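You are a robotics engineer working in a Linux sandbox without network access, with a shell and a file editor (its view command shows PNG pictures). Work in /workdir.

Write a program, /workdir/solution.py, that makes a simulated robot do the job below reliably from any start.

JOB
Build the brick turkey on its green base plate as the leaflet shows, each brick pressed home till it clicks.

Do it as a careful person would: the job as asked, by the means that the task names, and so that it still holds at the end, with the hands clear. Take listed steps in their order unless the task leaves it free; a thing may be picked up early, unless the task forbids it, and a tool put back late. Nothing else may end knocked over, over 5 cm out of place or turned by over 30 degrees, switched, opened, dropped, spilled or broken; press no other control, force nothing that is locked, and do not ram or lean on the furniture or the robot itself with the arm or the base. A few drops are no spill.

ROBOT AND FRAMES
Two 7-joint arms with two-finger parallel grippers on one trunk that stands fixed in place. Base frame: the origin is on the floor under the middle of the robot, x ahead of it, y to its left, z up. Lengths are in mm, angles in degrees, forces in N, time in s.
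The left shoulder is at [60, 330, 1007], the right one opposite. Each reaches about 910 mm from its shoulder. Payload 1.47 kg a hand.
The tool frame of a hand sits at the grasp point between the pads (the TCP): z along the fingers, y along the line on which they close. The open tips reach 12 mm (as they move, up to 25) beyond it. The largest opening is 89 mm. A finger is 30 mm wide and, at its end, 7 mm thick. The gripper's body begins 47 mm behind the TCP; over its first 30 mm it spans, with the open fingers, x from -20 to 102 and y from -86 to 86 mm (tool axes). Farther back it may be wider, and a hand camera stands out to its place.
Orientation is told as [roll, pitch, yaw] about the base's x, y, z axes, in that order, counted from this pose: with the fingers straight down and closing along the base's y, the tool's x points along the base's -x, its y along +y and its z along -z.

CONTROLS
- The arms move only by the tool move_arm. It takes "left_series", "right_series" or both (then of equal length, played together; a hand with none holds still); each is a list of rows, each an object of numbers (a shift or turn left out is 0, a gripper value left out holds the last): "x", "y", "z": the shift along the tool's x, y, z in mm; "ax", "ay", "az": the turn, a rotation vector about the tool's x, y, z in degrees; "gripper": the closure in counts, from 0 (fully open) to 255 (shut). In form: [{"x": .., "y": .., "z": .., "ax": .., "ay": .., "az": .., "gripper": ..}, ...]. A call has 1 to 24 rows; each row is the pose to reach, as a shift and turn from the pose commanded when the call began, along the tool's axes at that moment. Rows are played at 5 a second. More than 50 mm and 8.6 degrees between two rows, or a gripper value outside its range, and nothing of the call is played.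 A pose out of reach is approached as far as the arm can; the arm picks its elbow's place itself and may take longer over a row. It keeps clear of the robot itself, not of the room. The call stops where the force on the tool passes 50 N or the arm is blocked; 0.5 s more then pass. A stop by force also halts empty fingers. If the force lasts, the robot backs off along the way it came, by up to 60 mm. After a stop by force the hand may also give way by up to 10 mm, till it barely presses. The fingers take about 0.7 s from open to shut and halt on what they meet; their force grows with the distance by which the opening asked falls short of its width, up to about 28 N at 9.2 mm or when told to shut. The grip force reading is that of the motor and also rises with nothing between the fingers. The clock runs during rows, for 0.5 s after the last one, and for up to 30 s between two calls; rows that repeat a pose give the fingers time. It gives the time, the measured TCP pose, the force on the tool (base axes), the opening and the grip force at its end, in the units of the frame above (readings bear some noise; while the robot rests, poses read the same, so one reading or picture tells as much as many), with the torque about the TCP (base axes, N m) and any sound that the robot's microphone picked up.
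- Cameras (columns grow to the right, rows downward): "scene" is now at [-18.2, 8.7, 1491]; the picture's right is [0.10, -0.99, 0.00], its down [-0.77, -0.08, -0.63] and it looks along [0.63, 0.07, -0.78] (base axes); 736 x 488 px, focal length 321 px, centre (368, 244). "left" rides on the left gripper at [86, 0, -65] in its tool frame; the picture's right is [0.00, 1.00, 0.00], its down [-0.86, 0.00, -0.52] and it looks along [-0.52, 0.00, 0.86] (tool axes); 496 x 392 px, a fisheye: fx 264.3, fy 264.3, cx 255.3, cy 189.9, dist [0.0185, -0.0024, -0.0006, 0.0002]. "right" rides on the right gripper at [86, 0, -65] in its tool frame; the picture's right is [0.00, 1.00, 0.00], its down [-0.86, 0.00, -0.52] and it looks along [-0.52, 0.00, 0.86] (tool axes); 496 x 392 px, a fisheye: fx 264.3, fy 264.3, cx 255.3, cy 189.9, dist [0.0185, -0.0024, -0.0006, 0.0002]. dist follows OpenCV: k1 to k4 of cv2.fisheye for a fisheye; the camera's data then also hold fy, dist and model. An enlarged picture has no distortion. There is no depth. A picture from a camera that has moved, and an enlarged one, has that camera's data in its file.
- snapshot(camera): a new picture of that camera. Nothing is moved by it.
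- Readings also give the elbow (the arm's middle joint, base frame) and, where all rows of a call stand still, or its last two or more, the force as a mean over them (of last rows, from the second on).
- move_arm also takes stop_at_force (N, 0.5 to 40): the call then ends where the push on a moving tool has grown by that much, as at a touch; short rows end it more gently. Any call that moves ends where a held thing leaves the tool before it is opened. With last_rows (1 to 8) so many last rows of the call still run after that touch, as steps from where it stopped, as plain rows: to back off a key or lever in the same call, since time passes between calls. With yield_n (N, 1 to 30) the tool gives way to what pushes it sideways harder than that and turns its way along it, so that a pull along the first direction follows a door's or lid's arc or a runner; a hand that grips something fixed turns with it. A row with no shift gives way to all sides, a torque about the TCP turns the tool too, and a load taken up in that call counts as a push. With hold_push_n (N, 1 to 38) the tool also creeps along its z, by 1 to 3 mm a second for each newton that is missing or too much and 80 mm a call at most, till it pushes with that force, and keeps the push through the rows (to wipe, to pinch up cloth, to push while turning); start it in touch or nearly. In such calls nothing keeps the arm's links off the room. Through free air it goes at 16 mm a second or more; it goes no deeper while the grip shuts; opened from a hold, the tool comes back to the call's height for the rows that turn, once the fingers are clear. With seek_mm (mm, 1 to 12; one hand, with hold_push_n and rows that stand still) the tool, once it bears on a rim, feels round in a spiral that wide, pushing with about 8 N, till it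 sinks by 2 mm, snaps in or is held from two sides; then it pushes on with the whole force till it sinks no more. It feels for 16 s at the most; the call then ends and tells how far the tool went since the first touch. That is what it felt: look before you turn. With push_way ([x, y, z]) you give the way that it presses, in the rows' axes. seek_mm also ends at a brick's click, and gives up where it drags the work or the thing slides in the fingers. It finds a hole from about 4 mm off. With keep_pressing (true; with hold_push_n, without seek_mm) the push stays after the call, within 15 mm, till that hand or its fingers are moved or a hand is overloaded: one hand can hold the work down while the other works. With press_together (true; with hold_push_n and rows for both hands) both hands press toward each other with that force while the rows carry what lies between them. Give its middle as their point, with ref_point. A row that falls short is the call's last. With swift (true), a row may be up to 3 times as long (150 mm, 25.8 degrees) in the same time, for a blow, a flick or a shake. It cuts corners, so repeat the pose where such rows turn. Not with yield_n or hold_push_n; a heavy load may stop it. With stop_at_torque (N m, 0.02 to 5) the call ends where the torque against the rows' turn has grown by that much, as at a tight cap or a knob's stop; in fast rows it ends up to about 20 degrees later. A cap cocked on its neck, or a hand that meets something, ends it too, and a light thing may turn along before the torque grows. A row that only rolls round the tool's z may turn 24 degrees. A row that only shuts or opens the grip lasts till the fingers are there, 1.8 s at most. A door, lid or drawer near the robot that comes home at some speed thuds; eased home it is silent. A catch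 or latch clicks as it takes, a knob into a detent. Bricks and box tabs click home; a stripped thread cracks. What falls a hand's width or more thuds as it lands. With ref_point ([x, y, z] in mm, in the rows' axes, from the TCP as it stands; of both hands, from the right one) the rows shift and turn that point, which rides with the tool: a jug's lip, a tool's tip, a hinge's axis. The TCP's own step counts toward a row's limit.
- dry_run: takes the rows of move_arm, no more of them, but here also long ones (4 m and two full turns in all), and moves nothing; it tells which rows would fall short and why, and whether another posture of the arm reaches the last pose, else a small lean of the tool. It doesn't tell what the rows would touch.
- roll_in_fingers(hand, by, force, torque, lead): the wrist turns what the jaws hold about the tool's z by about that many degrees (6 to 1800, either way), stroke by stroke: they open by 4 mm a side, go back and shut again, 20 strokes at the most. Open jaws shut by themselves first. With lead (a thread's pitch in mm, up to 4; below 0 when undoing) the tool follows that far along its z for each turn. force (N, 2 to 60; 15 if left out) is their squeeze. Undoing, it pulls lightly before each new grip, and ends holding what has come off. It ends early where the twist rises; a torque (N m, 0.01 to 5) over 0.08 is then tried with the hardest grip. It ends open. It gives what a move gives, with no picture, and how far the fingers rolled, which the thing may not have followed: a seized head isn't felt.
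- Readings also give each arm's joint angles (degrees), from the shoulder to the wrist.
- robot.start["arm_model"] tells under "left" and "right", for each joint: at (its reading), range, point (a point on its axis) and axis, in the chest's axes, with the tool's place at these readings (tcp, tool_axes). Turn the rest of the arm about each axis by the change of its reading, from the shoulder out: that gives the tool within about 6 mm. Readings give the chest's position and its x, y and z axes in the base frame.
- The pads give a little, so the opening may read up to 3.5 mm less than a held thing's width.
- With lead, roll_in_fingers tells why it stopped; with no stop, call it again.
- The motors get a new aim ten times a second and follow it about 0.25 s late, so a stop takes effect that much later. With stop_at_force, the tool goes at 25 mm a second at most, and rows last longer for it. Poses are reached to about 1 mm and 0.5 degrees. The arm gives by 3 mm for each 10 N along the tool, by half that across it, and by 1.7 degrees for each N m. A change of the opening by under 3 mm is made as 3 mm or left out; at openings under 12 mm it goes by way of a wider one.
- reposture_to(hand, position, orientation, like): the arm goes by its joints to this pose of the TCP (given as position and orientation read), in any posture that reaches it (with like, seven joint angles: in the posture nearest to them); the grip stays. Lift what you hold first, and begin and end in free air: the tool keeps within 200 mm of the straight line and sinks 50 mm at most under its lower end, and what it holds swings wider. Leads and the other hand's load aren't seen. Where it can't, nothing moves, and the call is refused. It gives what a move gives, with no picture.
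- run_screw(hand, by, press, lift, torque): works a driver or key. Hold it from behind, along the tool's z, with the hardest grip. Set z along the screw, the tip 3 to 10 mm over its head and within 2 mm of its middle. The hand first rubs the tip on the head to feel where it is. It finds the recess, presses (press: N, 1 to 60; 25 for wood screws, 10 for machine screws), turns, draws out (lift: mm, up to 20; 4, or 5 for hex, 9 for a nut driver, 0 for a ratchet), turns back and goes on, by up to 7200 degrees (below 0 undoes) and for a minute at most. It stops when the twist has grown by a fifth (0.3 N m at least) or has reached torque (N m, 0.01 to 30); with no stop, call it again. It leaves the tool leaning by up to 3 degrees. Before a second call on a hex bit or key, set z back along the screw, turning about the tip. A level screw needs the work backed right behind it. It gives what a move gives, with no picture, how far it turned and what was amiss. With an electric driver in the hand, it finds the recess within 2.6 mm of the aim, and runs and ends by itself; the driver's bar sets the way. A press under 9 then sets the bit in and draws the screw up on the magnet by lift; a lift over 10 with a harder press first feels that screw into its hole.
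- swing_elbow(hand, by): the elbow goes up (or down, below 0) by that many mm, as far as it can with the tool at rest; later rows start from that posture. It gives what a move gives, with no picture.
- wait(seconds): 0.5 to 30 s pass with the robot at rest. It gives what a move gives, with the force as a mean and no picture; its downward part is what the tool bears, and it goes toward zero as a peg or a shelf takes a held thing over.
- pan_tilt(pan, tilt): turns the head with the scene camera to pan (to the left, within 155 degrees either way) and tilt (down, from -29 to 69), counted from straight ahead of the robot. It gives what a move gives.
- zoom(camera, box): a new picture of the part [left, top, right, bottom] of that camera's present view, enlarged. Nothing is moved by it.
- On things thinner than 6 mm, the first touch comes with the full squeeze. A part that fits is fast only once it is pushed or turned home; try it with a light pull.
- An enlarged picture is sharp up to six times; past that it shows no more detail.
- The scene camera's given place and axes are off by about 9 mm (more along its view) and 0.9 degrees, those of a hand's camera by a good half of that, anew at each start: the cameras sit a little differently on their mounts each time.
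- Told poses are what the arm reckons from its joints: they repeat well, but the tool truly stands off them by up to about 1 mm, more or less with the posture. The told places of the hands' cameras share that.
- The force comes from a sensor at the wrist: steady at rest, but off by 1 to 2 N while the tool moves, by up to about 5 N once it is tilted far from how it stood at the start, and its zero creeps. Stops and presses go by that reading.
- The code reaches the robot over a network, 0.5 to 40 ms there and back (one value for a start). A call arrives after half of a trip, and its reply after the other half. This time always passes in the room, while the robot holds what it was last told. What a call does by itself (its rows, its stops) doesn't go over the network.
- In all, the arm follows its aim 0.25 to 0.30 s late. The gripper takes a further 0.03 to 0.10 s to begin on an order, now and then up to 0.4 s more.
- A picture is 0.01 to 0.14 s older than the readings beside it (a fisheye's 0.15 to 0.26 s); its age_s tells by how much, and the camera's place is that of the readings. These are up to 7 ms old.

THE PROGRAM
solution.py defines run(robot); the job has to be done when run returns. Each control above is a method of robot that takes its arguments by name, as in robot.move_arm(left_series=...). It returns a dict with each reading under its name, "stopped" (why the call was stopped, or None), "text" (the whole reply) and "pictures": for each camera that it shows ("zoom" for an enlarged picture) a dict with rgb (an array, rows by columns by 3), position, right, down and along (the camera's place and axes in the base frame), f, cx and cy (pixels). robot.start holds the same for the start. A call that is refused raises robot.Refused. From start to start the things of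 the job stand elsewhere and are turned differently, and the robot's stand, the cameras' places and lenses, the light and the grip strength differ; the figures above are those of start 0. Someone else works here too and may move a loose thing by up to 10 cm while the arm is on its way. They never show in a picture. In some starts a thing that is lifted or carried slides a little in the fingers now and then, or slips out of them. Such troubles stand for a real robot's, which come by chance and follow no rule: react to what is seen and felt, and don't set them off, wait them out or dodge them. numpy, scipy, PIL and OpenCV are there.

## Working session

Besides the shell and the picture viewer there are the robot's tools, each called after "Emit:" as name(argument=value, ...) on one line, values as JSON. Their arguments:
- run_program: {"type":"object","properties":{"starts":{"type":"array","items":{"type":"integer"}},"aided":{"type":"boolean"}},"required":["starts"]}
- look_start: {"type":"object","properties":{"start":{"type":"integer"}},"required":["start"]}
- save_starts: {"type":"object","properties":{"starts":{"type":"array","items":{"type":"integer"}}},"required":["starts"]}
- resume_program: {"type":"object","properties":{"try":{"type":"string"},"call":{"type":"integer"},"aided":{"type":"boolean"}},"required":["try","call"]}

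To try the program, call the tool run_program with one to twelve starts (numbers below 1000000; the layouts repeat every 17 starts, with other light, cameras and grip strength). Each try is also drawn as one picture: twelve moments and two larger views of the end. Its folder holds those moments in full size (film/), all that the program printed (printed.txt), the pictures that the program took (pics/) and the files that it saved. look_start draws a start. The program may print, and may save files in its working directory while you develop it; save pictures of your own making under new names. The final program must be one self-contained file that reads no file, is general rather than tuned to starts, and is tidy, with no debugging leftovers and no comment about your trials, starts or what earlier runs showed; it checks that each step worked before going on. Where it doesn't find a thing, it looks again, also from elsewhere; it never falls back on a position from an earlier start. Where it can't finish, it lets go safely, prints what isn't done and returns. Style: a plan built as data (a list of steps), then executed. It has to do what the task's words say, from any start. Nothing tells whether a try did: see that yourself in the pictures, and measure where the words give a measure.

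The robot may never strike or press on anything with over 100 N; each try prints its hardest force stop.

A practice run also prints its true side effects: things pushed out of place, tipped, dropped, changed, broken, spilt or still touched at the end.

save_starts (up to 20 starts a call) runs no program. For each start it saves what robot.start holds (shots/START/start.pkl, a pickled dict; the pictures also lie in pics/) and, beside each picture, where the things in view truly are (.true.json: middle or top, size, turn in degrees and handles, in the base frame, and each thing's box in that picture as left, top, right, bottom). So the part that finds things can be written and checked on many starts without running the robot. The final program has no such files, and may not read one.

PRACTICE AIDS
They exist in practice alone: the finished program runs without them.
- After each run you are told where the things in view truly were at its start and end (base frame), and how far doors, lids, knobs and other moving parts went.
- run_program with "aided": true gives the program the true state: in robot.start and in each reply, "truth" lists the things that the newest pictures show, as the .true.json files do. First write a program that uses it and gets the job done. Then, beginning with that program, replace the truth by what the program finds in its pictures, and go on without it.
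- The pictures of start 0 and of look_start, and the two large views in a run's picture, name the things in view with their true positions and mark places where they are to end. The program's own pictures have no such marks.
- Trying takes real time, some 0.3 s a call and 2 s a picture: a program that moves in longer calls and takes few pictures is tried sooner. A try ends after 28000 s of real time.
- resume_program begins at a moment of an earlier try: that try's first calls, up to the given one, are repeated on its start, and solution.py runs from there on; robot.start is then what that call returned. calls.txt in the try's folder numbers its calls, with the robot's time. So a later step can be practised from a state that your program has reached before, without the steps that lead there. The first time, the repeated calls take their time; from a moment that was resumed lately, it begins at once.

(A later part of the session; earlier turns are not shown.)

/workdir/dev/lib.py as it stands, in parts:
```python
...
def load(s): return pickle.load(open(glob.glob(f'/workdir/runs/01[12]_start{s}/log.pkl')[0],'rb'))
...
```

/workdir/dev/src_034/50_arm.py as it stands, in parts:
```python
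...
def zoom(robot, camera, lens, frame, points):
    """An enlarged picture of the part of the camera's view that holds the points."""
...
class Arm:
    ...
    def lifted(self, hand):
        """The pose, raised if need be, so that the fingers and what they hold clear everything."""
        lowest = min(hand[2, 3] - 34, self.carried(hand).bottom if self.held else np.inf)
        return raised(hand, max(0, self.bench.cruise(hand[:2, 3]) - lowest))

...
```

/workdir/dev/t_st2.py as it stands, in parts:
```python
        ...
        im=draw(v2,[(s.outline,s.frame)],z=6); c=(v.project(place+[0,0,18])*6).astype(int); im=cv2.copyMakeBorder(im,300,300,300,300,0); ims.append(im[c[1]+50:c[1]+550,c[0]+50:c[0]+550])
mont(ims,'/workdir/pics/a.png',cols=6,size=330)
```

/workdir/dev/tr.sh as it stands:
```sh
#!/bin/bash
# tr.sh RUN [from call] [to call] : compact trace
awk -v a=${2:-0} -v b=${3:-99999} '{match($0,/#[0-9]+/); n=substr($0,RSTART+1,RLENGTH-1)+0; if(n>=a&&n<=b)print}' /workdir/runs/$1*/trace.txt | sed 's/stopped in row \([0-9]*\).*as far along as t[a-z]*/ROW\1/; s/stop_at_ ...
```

```bash
cd /workdir; cat > dev/pcalls.py <<'E'
import sys,json,glob,os,numpy as np
np.set_printoptions(suppress=True,precision=2)
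d=glob.glob('/workdir/runs/'+sys.argv[1]+'*')[0]; a,b=int(sys.argv[2]),int(sys.argv[3])
for l in open(d+'/calls.txt'):
    n=int(l.split()[0])
    if a<=n<=b:
        ex=''
        for f in glob.glob(f'{d}/pics/{n:03d}_*.json'):
            j=json.load(open(f)); ex+=f" {os.path.basename(f)[4:-5]} {np.round(j['position']).astype(int)} al {np.array(j['along'])}"
        print(l.strip(),ex)
E
python3 dev/pcalls.py 034_start100 290 400 | awk '{printf "%s | ", $0; if(NF>4)print ""}' | cut -c1-260; ls runs/034_start100/film
```

```text
290 495.3 s move_arm  | 291 497.2 s move_arm  | 292 499.6 s move_arm  | 293 500.9 s move_arm  | 294 501.9 s move_arm  | 295 517.2 s move_arm  | 296 520.6 s move_arm  zoom [724 380 892] al [-0.48  0.2  -0.86] | 
297 521.8 s reposture_to  | 298 521.8 s zoom  | 299 522.0 s zoom  | 300 525.1 s zoom  | 301 525.1 s zoom  | 302 525.2 s zoom  | 303 538.0 s move_arm  zoom [699 -57 924] al [-0.5   0.16 -0.85] | 
304 539.0 s wait  | 305 539.0 s zoom  | 306 544.1 s move_arm  | 307 545.1 s wait  | 308 545.1 s zoom  | 309 546.0 s move_arm  | 310 547.8 s move_arm  | 311 549.0 s move_arm  | 312 553.6 s move_arm  | 313 554.6 s wait  zoom [828 206 888] al [-0.52  0.01 -0.85] 
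314 554.6 s zoom  | 315 556.1 s move_arm  | 316 557.8 s move_arm  | 317 558.8 s move_arm  | 318 559.8 s move_arm  | 319 560.7 s move_arm  | 320 562.1 s move_arm  | 321 566.8 s move_arm  | 322 568.1 s move_arm  | 323 569.6 s move_arm  | 324 570.6 s wait  | 325 
327 573.7 s move_arm  | 328 574.9 s move_arm  | 329 575.6 s move_arm  | 330 576.6 s move_arm  | 331 577.5 s move_arm  | 332 578.4 s move_arm  | 333 579.1 s move_arm  | 334 581.6 s move_arm  | 335 585.7 s move_arm  | 336 586.5 s move_arm  | 337 587.2 s move_arm
339 593.5 s move_arm  zoom [ -15   13 1496] al [ 0.67  0.1  -0.74] | 
340 594.7 s reposture_to  zoom [ -15   13 1496] al [ 0.67  0.1  -0.74] | 
341 594.7 s zoom  zoom [ -15   13 1496] al [ 0.67  0.1  -0.74] | 
342 595.0 s zoom  zoom [ -15   13 1496] al [ 0.67  0.1  -0.74] | 
343 598.1 s zoom  | 344 598.1 s zoom  | 345 598.2 s zoom  zoom [ 836  281 1012] al [-0.52  0.03 -0.86] | 
346 609.8 s move_arm  | 347 610.8 s wait  | 348 610.8 s zoom  | 349 615.1 s move_arm  zoom [539 387 890] al [ 0.18  0.48 -0.86] | 
350 620.4 s move_arm  | 351 621.4 s wait  | 352 621.4 s zoom  | 353 623.1 s move_arm  | 354 624.9 s move_arm  | 355 626.1 s move_arm  zoom [745 -71 945] al [-0.5   0.15 -0.85] | 
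356 627.7 s move_arm  | 357 628.7 s wait  | 358 628.7 s zoom  | 359 630.1 s move_arm  | 360 633.1 s move_arm  | 361 634.6 s move_arm  | 362 636.2 s move_arm  | 363 637.1 s move_arm  | 364 638.7 s move_arm  | 365 639.6 s move_arm  | 366 641.2 s move_arm  zoom [
367 641.9 s move_arm  | 368 643.0 s move_arm  | 369 644.1 s move_arm  | 370 648.8 s move_arm  | 371 648.8 s zoom  | 372 649.1 s zoom  | 373 652.1 s zoom  | 374 652.2 s zoom  | 375 652.3 s zoom  | 376 664.9 s move_arm  | 377 665.9 s wait  | 378 665.9 s zoom  | 
384 692.2 s move_arm  zoom [ -15   13 1496] al [ 0.67  0.1  -0.74] | 
385 693.2 s wait  zoom [ -15   13 1496] al [ 0.67  0.1  -0.74] | 
386 693.2 s zoom  zoom [ -15   13 1496] al [ 0.67  0.1  -0.74] | 
387 694.3 s move_arm  zoom [ -15   13 1496] al [ 0.67  0.1  -0.74] | 
388 695.8 s move_arm  | 389 696.9 s move_arm  | 390 698.2 s move_arm  | 391 700.4 s move_arm  zoom [ 836  280 1012] al [-0.51  0.04 -0.86] | 
392 701.4 s move_arm  | 393 702.7 s move_arm  | 394 703.6 s move_arm  | 395 706.2 s move_arm  zoom [580 -22 956] al [ 0.49 -0.14 -0.86] | 
396 711.3 s move_arm  | 397 712.3 s move_arm  | 398 716.4 s move_arm  | 399 716.4 s zoom  | 400 716.7 s zoom  | 
00_0s.png
01_27s.png
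02_72s.png
03_103s.png
04_135s.png
05_175s.png
06_233s.png
07_294s.png
08_363s.png
09_458s.png
10_610s.png
11_717s.png
```

```bash
cd /workdir; grep -nE "FIRM|'pop'|, pop|pop,|SETBACK|SHORT|home False|REPLAN" runs/035_start100/trace.txt | sed 's/  */ /g' | cut -c1-170 | head -20; grep -hE "pop" runs/0[23]*/trace.txt | sed 's/  */ /g' | cut -c1-220 | head -20
```

```text
104:[131 #76] SHORT [-1.6 -0.8 -6.6 -0.09 0.03 -0.1 ] clock: 130.9 left_position: [631.4, 1.7, 835.9] left_orientation: [-0.4, 0.3, 70.0] left_ft_force: [-0.1, 0.2, -0.1]
311:[353 #221] move r 20 {'stop_at_force': 28.0} [648.2, -28.4, 824.7] [-0.6, 0.8, 174.9] F [-0.2, -0.7, 0.2] w 31.6 26.3 stopped in row 20 {'heard': 'click, pop, click'}
316:[355 #223] FIRM_UP
[419 #263] move l 18 {'stop_at_force': 28.0} [598.4, -56.6, 844.1] [0.1, 0.6, 119.4] F [0.0, 1.4, -0.3] w 31.6 28.1 stopped in row 17 {'heard': 'pop'}
[462 #297] move l 6 {'stop_at_force': 5.0} [594.8, -53.9, 850.8] [0.0, -0.1, 118.3] F [-0.3, 1.7, 0.3] w 31.6 27.5 {'heard': 'pop'}
[1196 #685] move l 1 [548.5, -22.7, 838.1] [0.2, 0.2, -179.7] F [0.7, 0.8, 0.4] w 39.5 0.1 {'heard': 'pop'}
[1438 #500] move l 9 [569.4, 185.9, 810.2] [-0.3, 10.5, 101.0] F [1.9, 1.9, 6.9] w 32.0 27.9 {'heard': 'pop, pop'}
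[437 #293] move l 1 [558.4, 74.4, 823.8] [0.2, -0.2, 171.8] F [0.0, 0.1, -0.3] w 39.6 0.1 {'heard': 'pop'}
[241 #152] move r 1 [552.1, -34.8, 779.3] [0.1, 0.0, -29.9] F [0.4, 0.1, 0.3] w 71.5 0.0 {'heard': 'pop'}
[119 #81] move l 20 {'stop_at_force': 28.0} [483.0, -41.6, 789.6] [-0.1, 0.2, 82.5] F [0.5, 0.1, 0.9] w 0.0 22.1 stopped in row 14 {'heard': 'click, pop'}
[353 #221] move r 20 {'stop_at_force': 28.0} [648.2, -28.4, 824.7] [-0.6, 0.8, 174.9] F [-0.2, -0.7, 0.2] w 31.6 26.3 stopped in row 20 {'heard': 'click, pop, click'}
[302 #196] move l 1 [578.7, -19.3, 824.8] [-0.2, 0.2, 119.5] F [-0.1, 0.1, 0.4] w 39.6 0.0 {'heard': 'pop'}
```

```bash
cd /workdir; cat > dev/ppics.py <<'E'
import sys,json,glob,os,numpy as np,cv2
np.set_printoptions(suppress=True,precision=2)
d=glob.glob('/workdir/runs/'+sys.argv[1]+'*')[0]
zs=[int(l.split()[0]) for l in open(d+'/calls.txt') if 'zoom' in l]; ts={int(l.split()[0]):l.split()[1] for l in open(d+'/calls.txt')}
fs=sorted(glob.glob(d+'/pics/*zoom.json'))
M={}
for n,f in zip(zs,fs):
    M[n]=f
if len(sys.argv)>2 and sys.argv[2]=='list':
    print(len(zs),len(fs))
    for n,f in M.items():
        j=json.load(open(f))
        if n>=int(sys.argv[3]) and j['position'][2]<1400: print(n,ts[n],os.path.basename(f),np.round(j['position']).astype(int),np.array(j['along']))
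else:
    ims=[]
    for n in sys.argv[2:]:
        im=cv2.imread(M[int(n)][:-4]+'png'); S=int(os.environ.get('S',480)); k=S/max(im.shape[:2]); im=cv2.resize(im,None,fx=k,fy=k,interpolation=cv2.INTER_AREA)
        o=np.zeros((S,S,3),np.uint8); o[:im.shape[0],:im.shape[1]]=im; cv2.putText(o,f'{n} {ts[int(n)]}s',(6,24),0,.8,(255,255,255),2); ims.append(o)
    C=int(os.environ.get('C',4))
    while len(ims)%C: ims.append(ims[0]*0)
    cv2.imwrite('/workdir/pics/a.png',np.vstack([np.hstack(ims[i:i+C]) for i in range(0,len(ims),C)]))
E
python3 dev/ppics.py 034_start100 list 250; python3 dev/ppics.py 034_start100 299 305 308 314 325 342 348 352 358 372 378 386; cat runs/034_start100/printed.txt | cut -c1-100
```

```text
75 75
260 419.1 296_zoom.json [724 380 892] [-0.48  0.2  -0.86]
266 428.0 303_zoom.json [699 -57 924] [-0.5   0.16 -0.85]
275 459.4 313_zoom.json [828 206 888] [-0.52  0.01 -0.85]
287 491.4 326_zoom.json [761 225 888] [-0.52  0.02 -0.85]
305 539.0 345_zoom.json [ 836  281 1012] [-0.52  0.03 -0.86]
308 545.1 349_zoom.json [539 387 890] [ 0.18  0.48 -0.86]
314 554.6 355_zoom.json [745 -71 945] [-0.5   0.15 -0.85]
325 570.6 366_zoom.json [743 -74 946] [-0.5   0.15 -0.86]
348 610.8 391_zoom.json [ 836  280 1012] [-0.51  0.04 -0.86]
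352 621.4 395_zoom.json [580 -22 956] [ 0.49 -0.14 -0.86]
358 628.7 401_zoom.json [579 -19 946] [ 0.49 -0.16 -0.86]
378 665.9 422_zoom.json [ 816 -158 1012] [-0.51 -0.11 -0.85]
382 681.9 427_zoom.json [ 836  281 1010] [-0.52  0.03 -0.85]
386 693.2 431_zoom.json [ 636 -111  969] [ 0.09 -0.33 -0.94]
step 7 (yellow sloped brick): no yellow sloped brick can be taken
step 7 (yellow sloped brick): the arm fell short
step 7 (yellow sloped brick): the model isn't where it was
step 7 (yellow sloped brick): stopped in row 11 (right hand): the force on the tool passed its limit
step 7 (yellow sloped brick): stopped in row 5 (right hand): the force on the tool passed its limit 
step 7 (yellow sloped brick): stopped in row 5 (right hand): the force on the tool passed its limit 
step 7 (yellow sloped brick): the fingers didn't meet the model
step 7 (yellow sloped brick): the base plate isn't in view
Not done: step 7 (yellow sloped brick), step 7 (yellow sloped brick), step 8 (red 2x2 brick), step 9
```

View /workdir/pics/a.png

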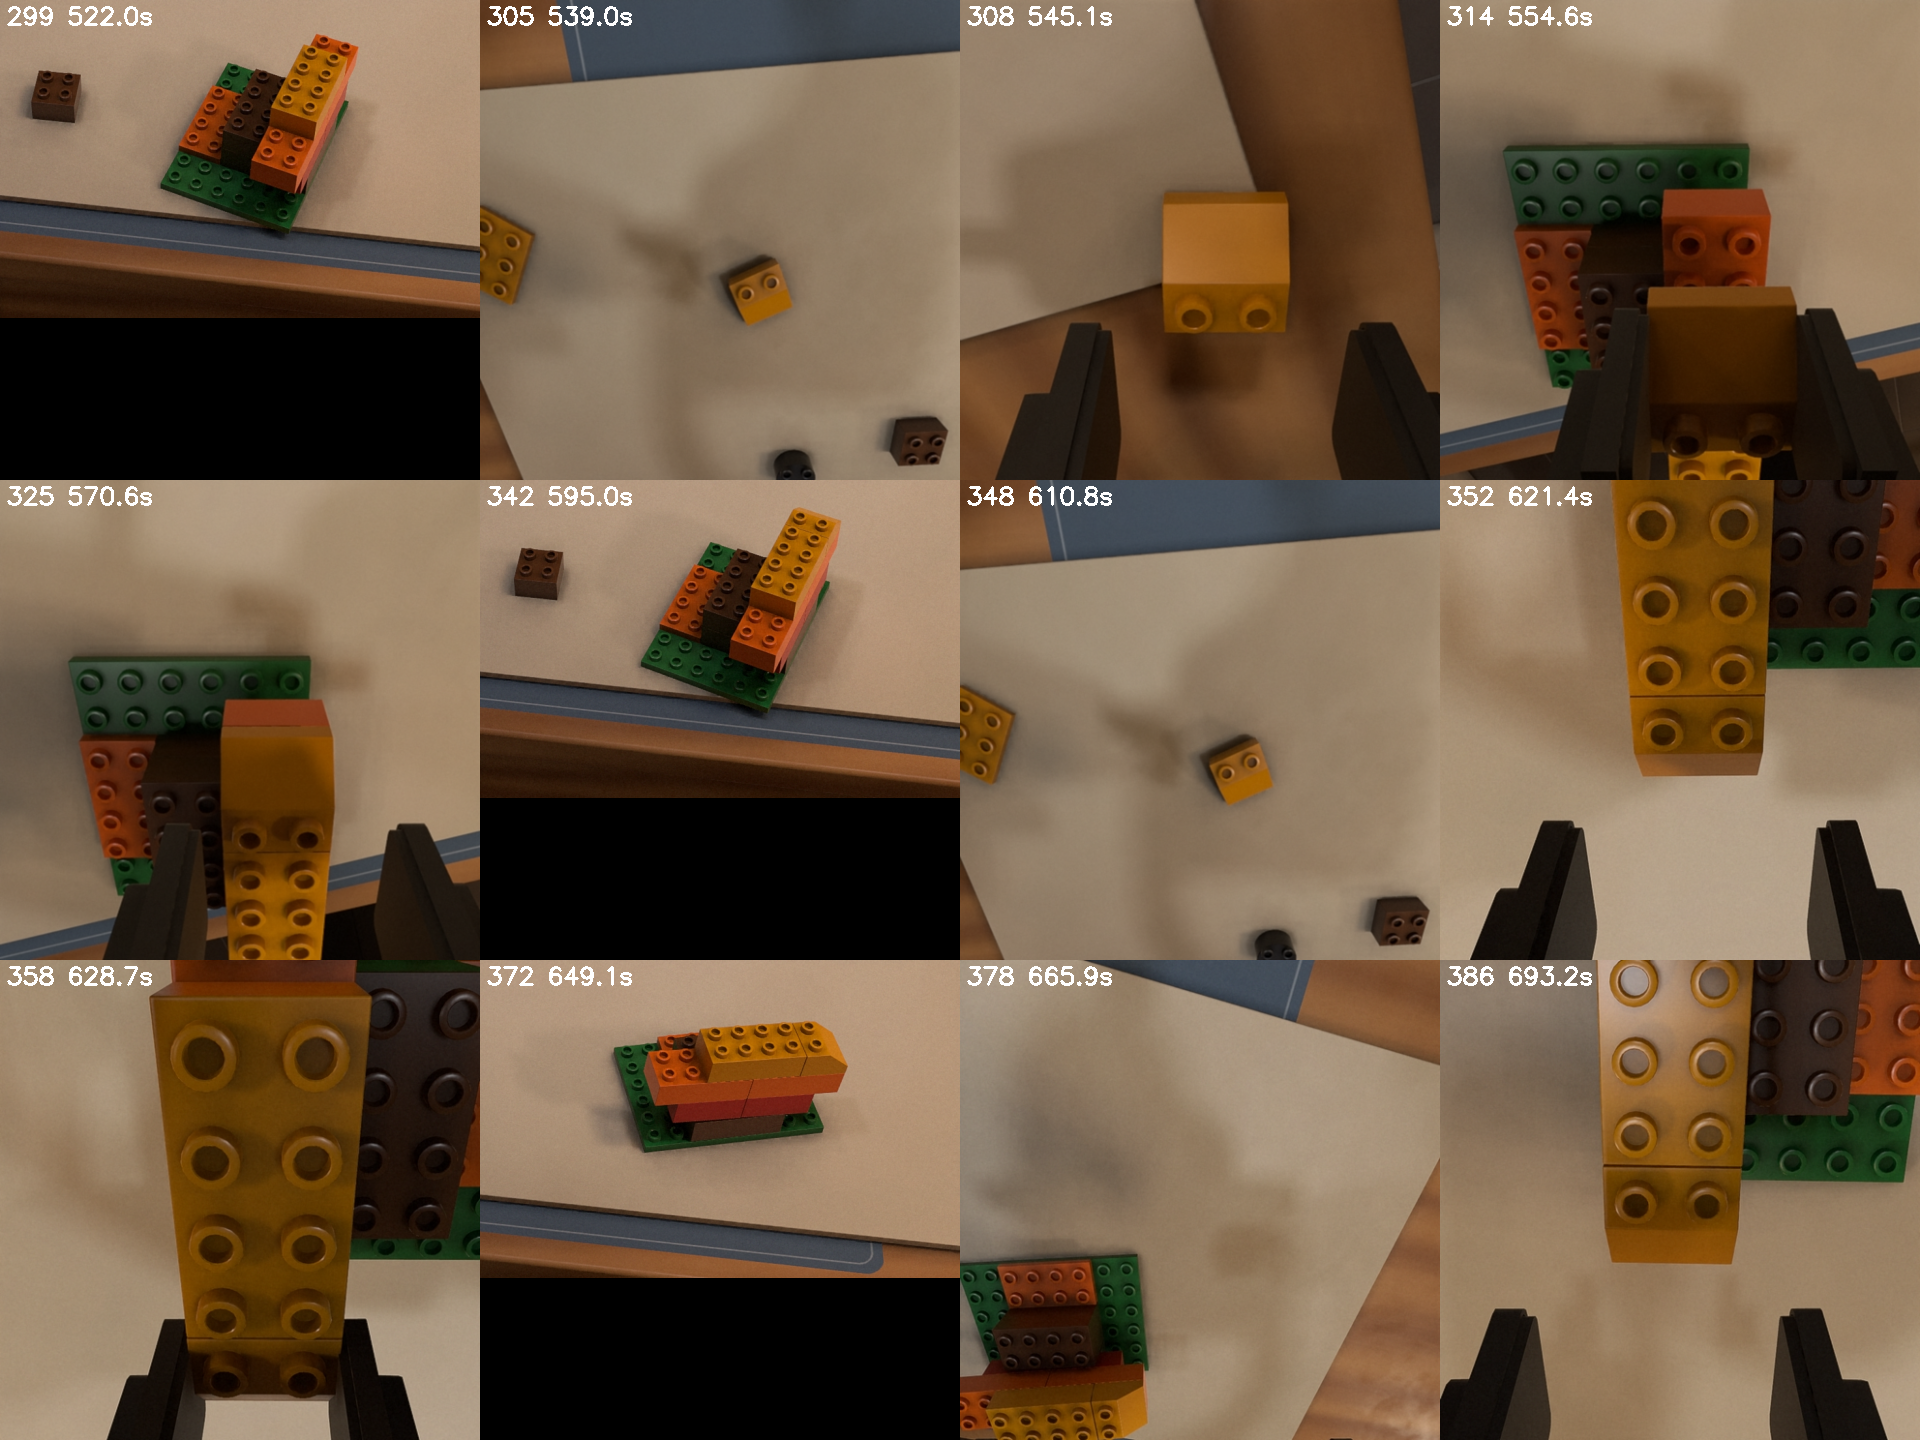

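```bash
cd /workdir
grep -ohE "'heard': '[^']*'" runs/0[23]*/trace.txt | sort | uniq -c; grep -h "HEARD" runs/0[23]*/trace.txt | head -5; for f in $(grep -lE "pop" runs/0[23]*/trace.txt); do echo "== $f"; grep -E "heard|PRESSED|FIRM|\] do " $f | grep -B3 -A7 "pop" | sed 's/  */ /g; s/move \(.\) .* w /\1 w /; s/stopped in row//' | cut -c1-120 | head -14; done 2>&1 | tail -75
```

```text
   1232 'heard': 'click'
      1 'heard': 'click, pop'
      1 'heard': 'click, pop, click'
      6 'heard': 'pop'
      1 'heard': 'pop, pop'
     20 'heard': 'thud'
      2 'heard': 'thud, thud'
      1 'heard': 'thud, thud, thud, thud'
[1207 #691] PRESSED step 9 (yellow 2x3 plate) tips click False 
[1219 #698] PRESSED step 9 (yellow 2x3 plate) tips click False 
[1229 #704] PRESSED step 9 (yellow 2x3 plate) tips click False 
[1242 #711] l w 0.0 22.8  15 {'heard': 'click'}
[1242 #711] PRESSED step 9 (yellow 2x3 plate) tips click True 
== runs/028_start52/trace.txt
[1117 #407] do step 5 (brown 2x4 brick)
[1308 #454] do step 5 (brown 2x4 brick)
[1388 #483] do step 5 (brown 2x4 brick)
[1438 #500] l w 32.0 27.9 {'heard': 'pop, pop'}
[1440 #503] FIRM_UP
[1452 #508] PRESSED step 4 (red 2x3 brick) tips click False 
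[1466 #515] PRESSED step 4 (red 2x3 brick) tips click False 
[1482 #524] PRESSED step 4 (red 2x3 brick) tips click False 
[1494 #531] PRESSED step 4 (red 2x3 brick) tips click False 
== runs/029_start65/trace.txt
[408 #274] do step 8 (red 2x2 brick)
[436 #292] l w 31.7 27.8  12 {'heard': 'click'}
[436 #292] PRESSED step 8 (red 2x2 brick) grip click True [-0.12 0.36 -1.73 -0.02 0.21 -0.01]
[437 #293] l w 39.6 0.1 {'heard': 'pop'}
[438 #294] do step 9 (yellow 2x3 plate)
[438 #294] FIRM_UP
[445 #298] l w 0.0 22.2  7 ( {'heard': 'click'}
[448 #299] PRESSED step 8 (red 2x2 brick) tips click False 
[457 #305] PRESSED step 8 (red 2x2 brick) tips click False 
[467 #311] PRESSED step 8 (red 2x2 brick) tips click False 
[479 #318] PRESSED step 8 (red 2x2 brick) tips click False 
== runs/030_start81/trace.txt
[209 #132] do step 3 (brown 2x4 brick)
[240 #151] r w 63.7 21.6  18 {'heard': 'click'}
[240 #151] PRESSED step 3 (brown 2x4 brick) grip click True [-0.78 0.17 -3.18 -0.17 -0.21 0.08]
[241 #152] r w 71.5 0.0 {'heard': 'pop'}
[242 #153] FIRM_UP
[258 #159] r w 0.0 17.9  15 {'heard': 'click'}
[258 #159] PRESSED step 3 (brown 2x4 brick) tips click True 
[269 #165] PRESSED step 3 (brown 2x4 brick) tips click False 
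[277 #171] r w 0.0 18.0  14 {'heard': 'click'}
[277 #171] PRESSED step 3 (brown 2x4 brick) tips click True 
[278 #172] do step 4 (red 2x3 brick)
== runs/033_start91/trace.txt
[45 #39] do step 2 (orange 2x4 plate)
[98 #63] PRESSED step 2 (orange 2x4 plate) grip click False [-0.49 0.25 3.1 -0.4 0.2 -0.02]
[109 #72] PRESSED step 2 (orange 2x4 plate) tips click False 
[119 #81] l w 0.0 22.1  14 {'heard': 'click, pop'}
[119 #81] PRESSED step 2 (orange 2x4 plate) tips click True 
[120 #82] FIRM_UP
[128 #88] l w 0.0 22.2  14 {'heard': 'click'}
[128 #88] PRESSED step 2 (orange 2x4 plate) tips click True 
[129 #89] do step 3 (brown 2x4 brick)
[151 #104] l w 63.6 27.8  18 {'heard': 'click'}
[151 #104] PRESSED step 3 (brown 2x4 brick) grip click True [ 0.26 -0.39 -2.51 -0.57 0.41 0.21]
== runs/035_start100/trace.txt
[328 #206] r w 63.7 26.7  20 {'heard': 'click'}
[328 #206] PRESSED step 5 (brown 2x4 brick) grip click True [ 0.79 -0.52 -1.97 -0.68 0.73 -0.1 ]
[331 #208] do step 6 (orange 2x4 brick)
[353 #221] r w 31.6 26.3  20 {'heard': 'click, pop, click'}
[353 #221] PRESSED step 6 (orange 2x4 brick) grip click True [ 0.91 0.09 -0.27 -0.47 0.82 0.08]
[355 #223] FIRM_UP
[364 #228] PRESSED step 6 (orange 2x4 brick) tips click False 
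[377 #235] PRESSED step 6 (orange 2x4 brick) tips click False 
[389 #241] PRESSED step 6 (orange 2x4 brick) tips click False 
[400 #248] PRESSED step 6 (orange 2x4 brick) tips click False 
[411 #254] PRESSED step 6 (orange 2x4 brick) tips click False 
== runs/035_start102/trace.txt
[280 #181] do step 6 (orange 2x4 brick)
[301 #195] l w 31.7 27.9  18 {'heard': 'click'}
[301 #195] PRESSED step 6 (orange 2x4 brick) grip click True [-0.05 0.46 -0.24 -0.41 0.2 0.09]
[302 #196] l w 39.6 0.0 {'heard': 'pop'}
[304 #197] FIRM_UP
[312 #202] l w 0.0 23.3  16 {'heard': 'click'}
[312 #202] PRESSED step 6 (orange 2x4 brick) tips click True 
[324 #209] PRESSED step 6 (orange 2x4 brick) tips click False 
[336 #216] PRESSED step 6 (orange 2x4 brick) tips click False 
[346 #222] PRESSED step 6 (orange 2x4 brick) tips click False 
[346 #223] do step 6 (orange 2x4 brick)
```

```bash
cd /workdir; for d in runs/02[69]* runs/03[035]*; do c=$(grep -ohE "'heard': '[^']*'|HEARD.*" $d/trace.txt | grep -o click | wc -l); p=$(grep -ohE "'heard': '[^']*'|HEARD.*" $d/trace.txt | grep -o pop | wc -l); echo -n "$(basename $d | sed 's/_start/:/')=$c-$p "; done; echo; W=150 dev/tr.sh 035_start102 186 197 | grep -v spot
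```

```text
026:36=15-0 026:37=15-0 026:38=15-0 026:39=15-0 026:40=15-0 026:41=15-0 026:42=13-0 026:43=15-0 026:44=15-0 026:45=15-0 026:46=15-0 026:47=15-0 029:18=15-0 029:62=15-0 029:63=15-0 029:64=15-0 029:65=16-1 029:66=15-0 029:67=15-0 029:68=15-0 029:69=15-0 029:70=15-0 029:71=15-0 029:72=15-0 030:73=15-0 030:74=15-0 030:75=15-0 030:76=15-0 030:77=15-0 030:78=15-0 030:79=15-0 030:80=15-0 030:81=16-1 030:82=15-0 030:83=15-0 030:84=15-0 033:85=15-0 033:86=15-0 033:87=15-0 033:88=15-0 033:89=15-0 033:90=15-0 033:91=16-1 033:92=15-0 033:93=15-0 033:94=15-0 033:95=15-0 033:96=15-0 035:100=16-1 035:102=16-1 035:98=15-0 
[287 #186] move l 6 {'stop': 5} [489.1, -210.0, 780.8] [0.1, 0.0, 168.9] F [-0.3, 0.4, 0.6] w 43.7 0.0 
[288 #187] move l 2 [488.2, -210.1, 780.2] [0.2, 0.0, 168.9] F [-0.5, -0.2, 0.6] w 43.7 0.0 
[289 #188] move l 1 [488.3, -210.2, 780.4] [0.2, 0.0, 168.9] F [-0.2, 0.1, 0.3] w 31.7 27.8 
[289 #188] held [ -5.8 0. -32.3] yaw 0.1 tilt [-0.2 -0. ] [45.9, 57.7, 10.1, 61.0, -9.5, 62.0, 44.7]
[289 #188] attach step 6 (orange 2x4 brick)
[292 #189] move l 12 [579.1, -20.2, 844.3] [0.2, 0.1, 118.9] F [-0.6, -0.2, 0.5] w 31.7 27.8 
[293 #191] in hand [ -6.1 1. -32.3] yaw -0.2 tilt [-0.2 -0. ] rel [-0.39 1.66 19.15 -0.01 0.11 -0.51]
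[294 #192] move l 1 [580.3, -18.9, 840.2] [0.2, 0.1, 119.4] F [-0.4, -0.3, 1.0] w 31.7 28.0 
[295 #193] move l 2 {'stop': 5.0} [580.1, -19.2, 831.6] [0.2, 0.1, 119.4] F [-0.4, 0.2, 0.1] w 31.7 28.3 
[295 #193] settled [-0.01 0.25 6.45 -0.01 0.11 -0.01]
[297 #194] move l 7 {'stop': 2.5} [580.2, -19.5, 828.9] [0.2, 0.1, 119.4] F [-0.8, 0.3, 1.3] w 31.7 28.0 stopped in row 4 ( 
[297 #194] TOUCH [-0.32 0.31 3.75 -0.01 0.11 -0.01]
[301 #195] move l 20 {'stop': 28.0} [579.7, -19.4, 824.9] [-0.2, 0.2, 119.5] F [-0.2, -0.2, 1.1] w 31.7 27.9 stopped in row 18 {'heard': 'click'}
[301 #195] PRESSED step 6 (orange 2x4 brick) grip click True [-0.05 0.46 -0.24 -0.41 0.2 0.09]
[302 #196] move l 1 [578.7, -19.3, 824.8] [-0.2, 0.2, 119.5] F [-0.1, 0.1, 0.4] w 39.6 0.0 {'heard': 'pop'}
[304 #197] move l 1 [577.6, -19.5, 862.9] [-0.2, 0.1, 119.6] F [-0.5, -0.2, 0.8] w 39.6 0.1 
[304 #197] home True [20.1, 36.9, 18.6, 84.4, -12.9, 60.6, -18.9]
[304 #197] FIRM_UP
```

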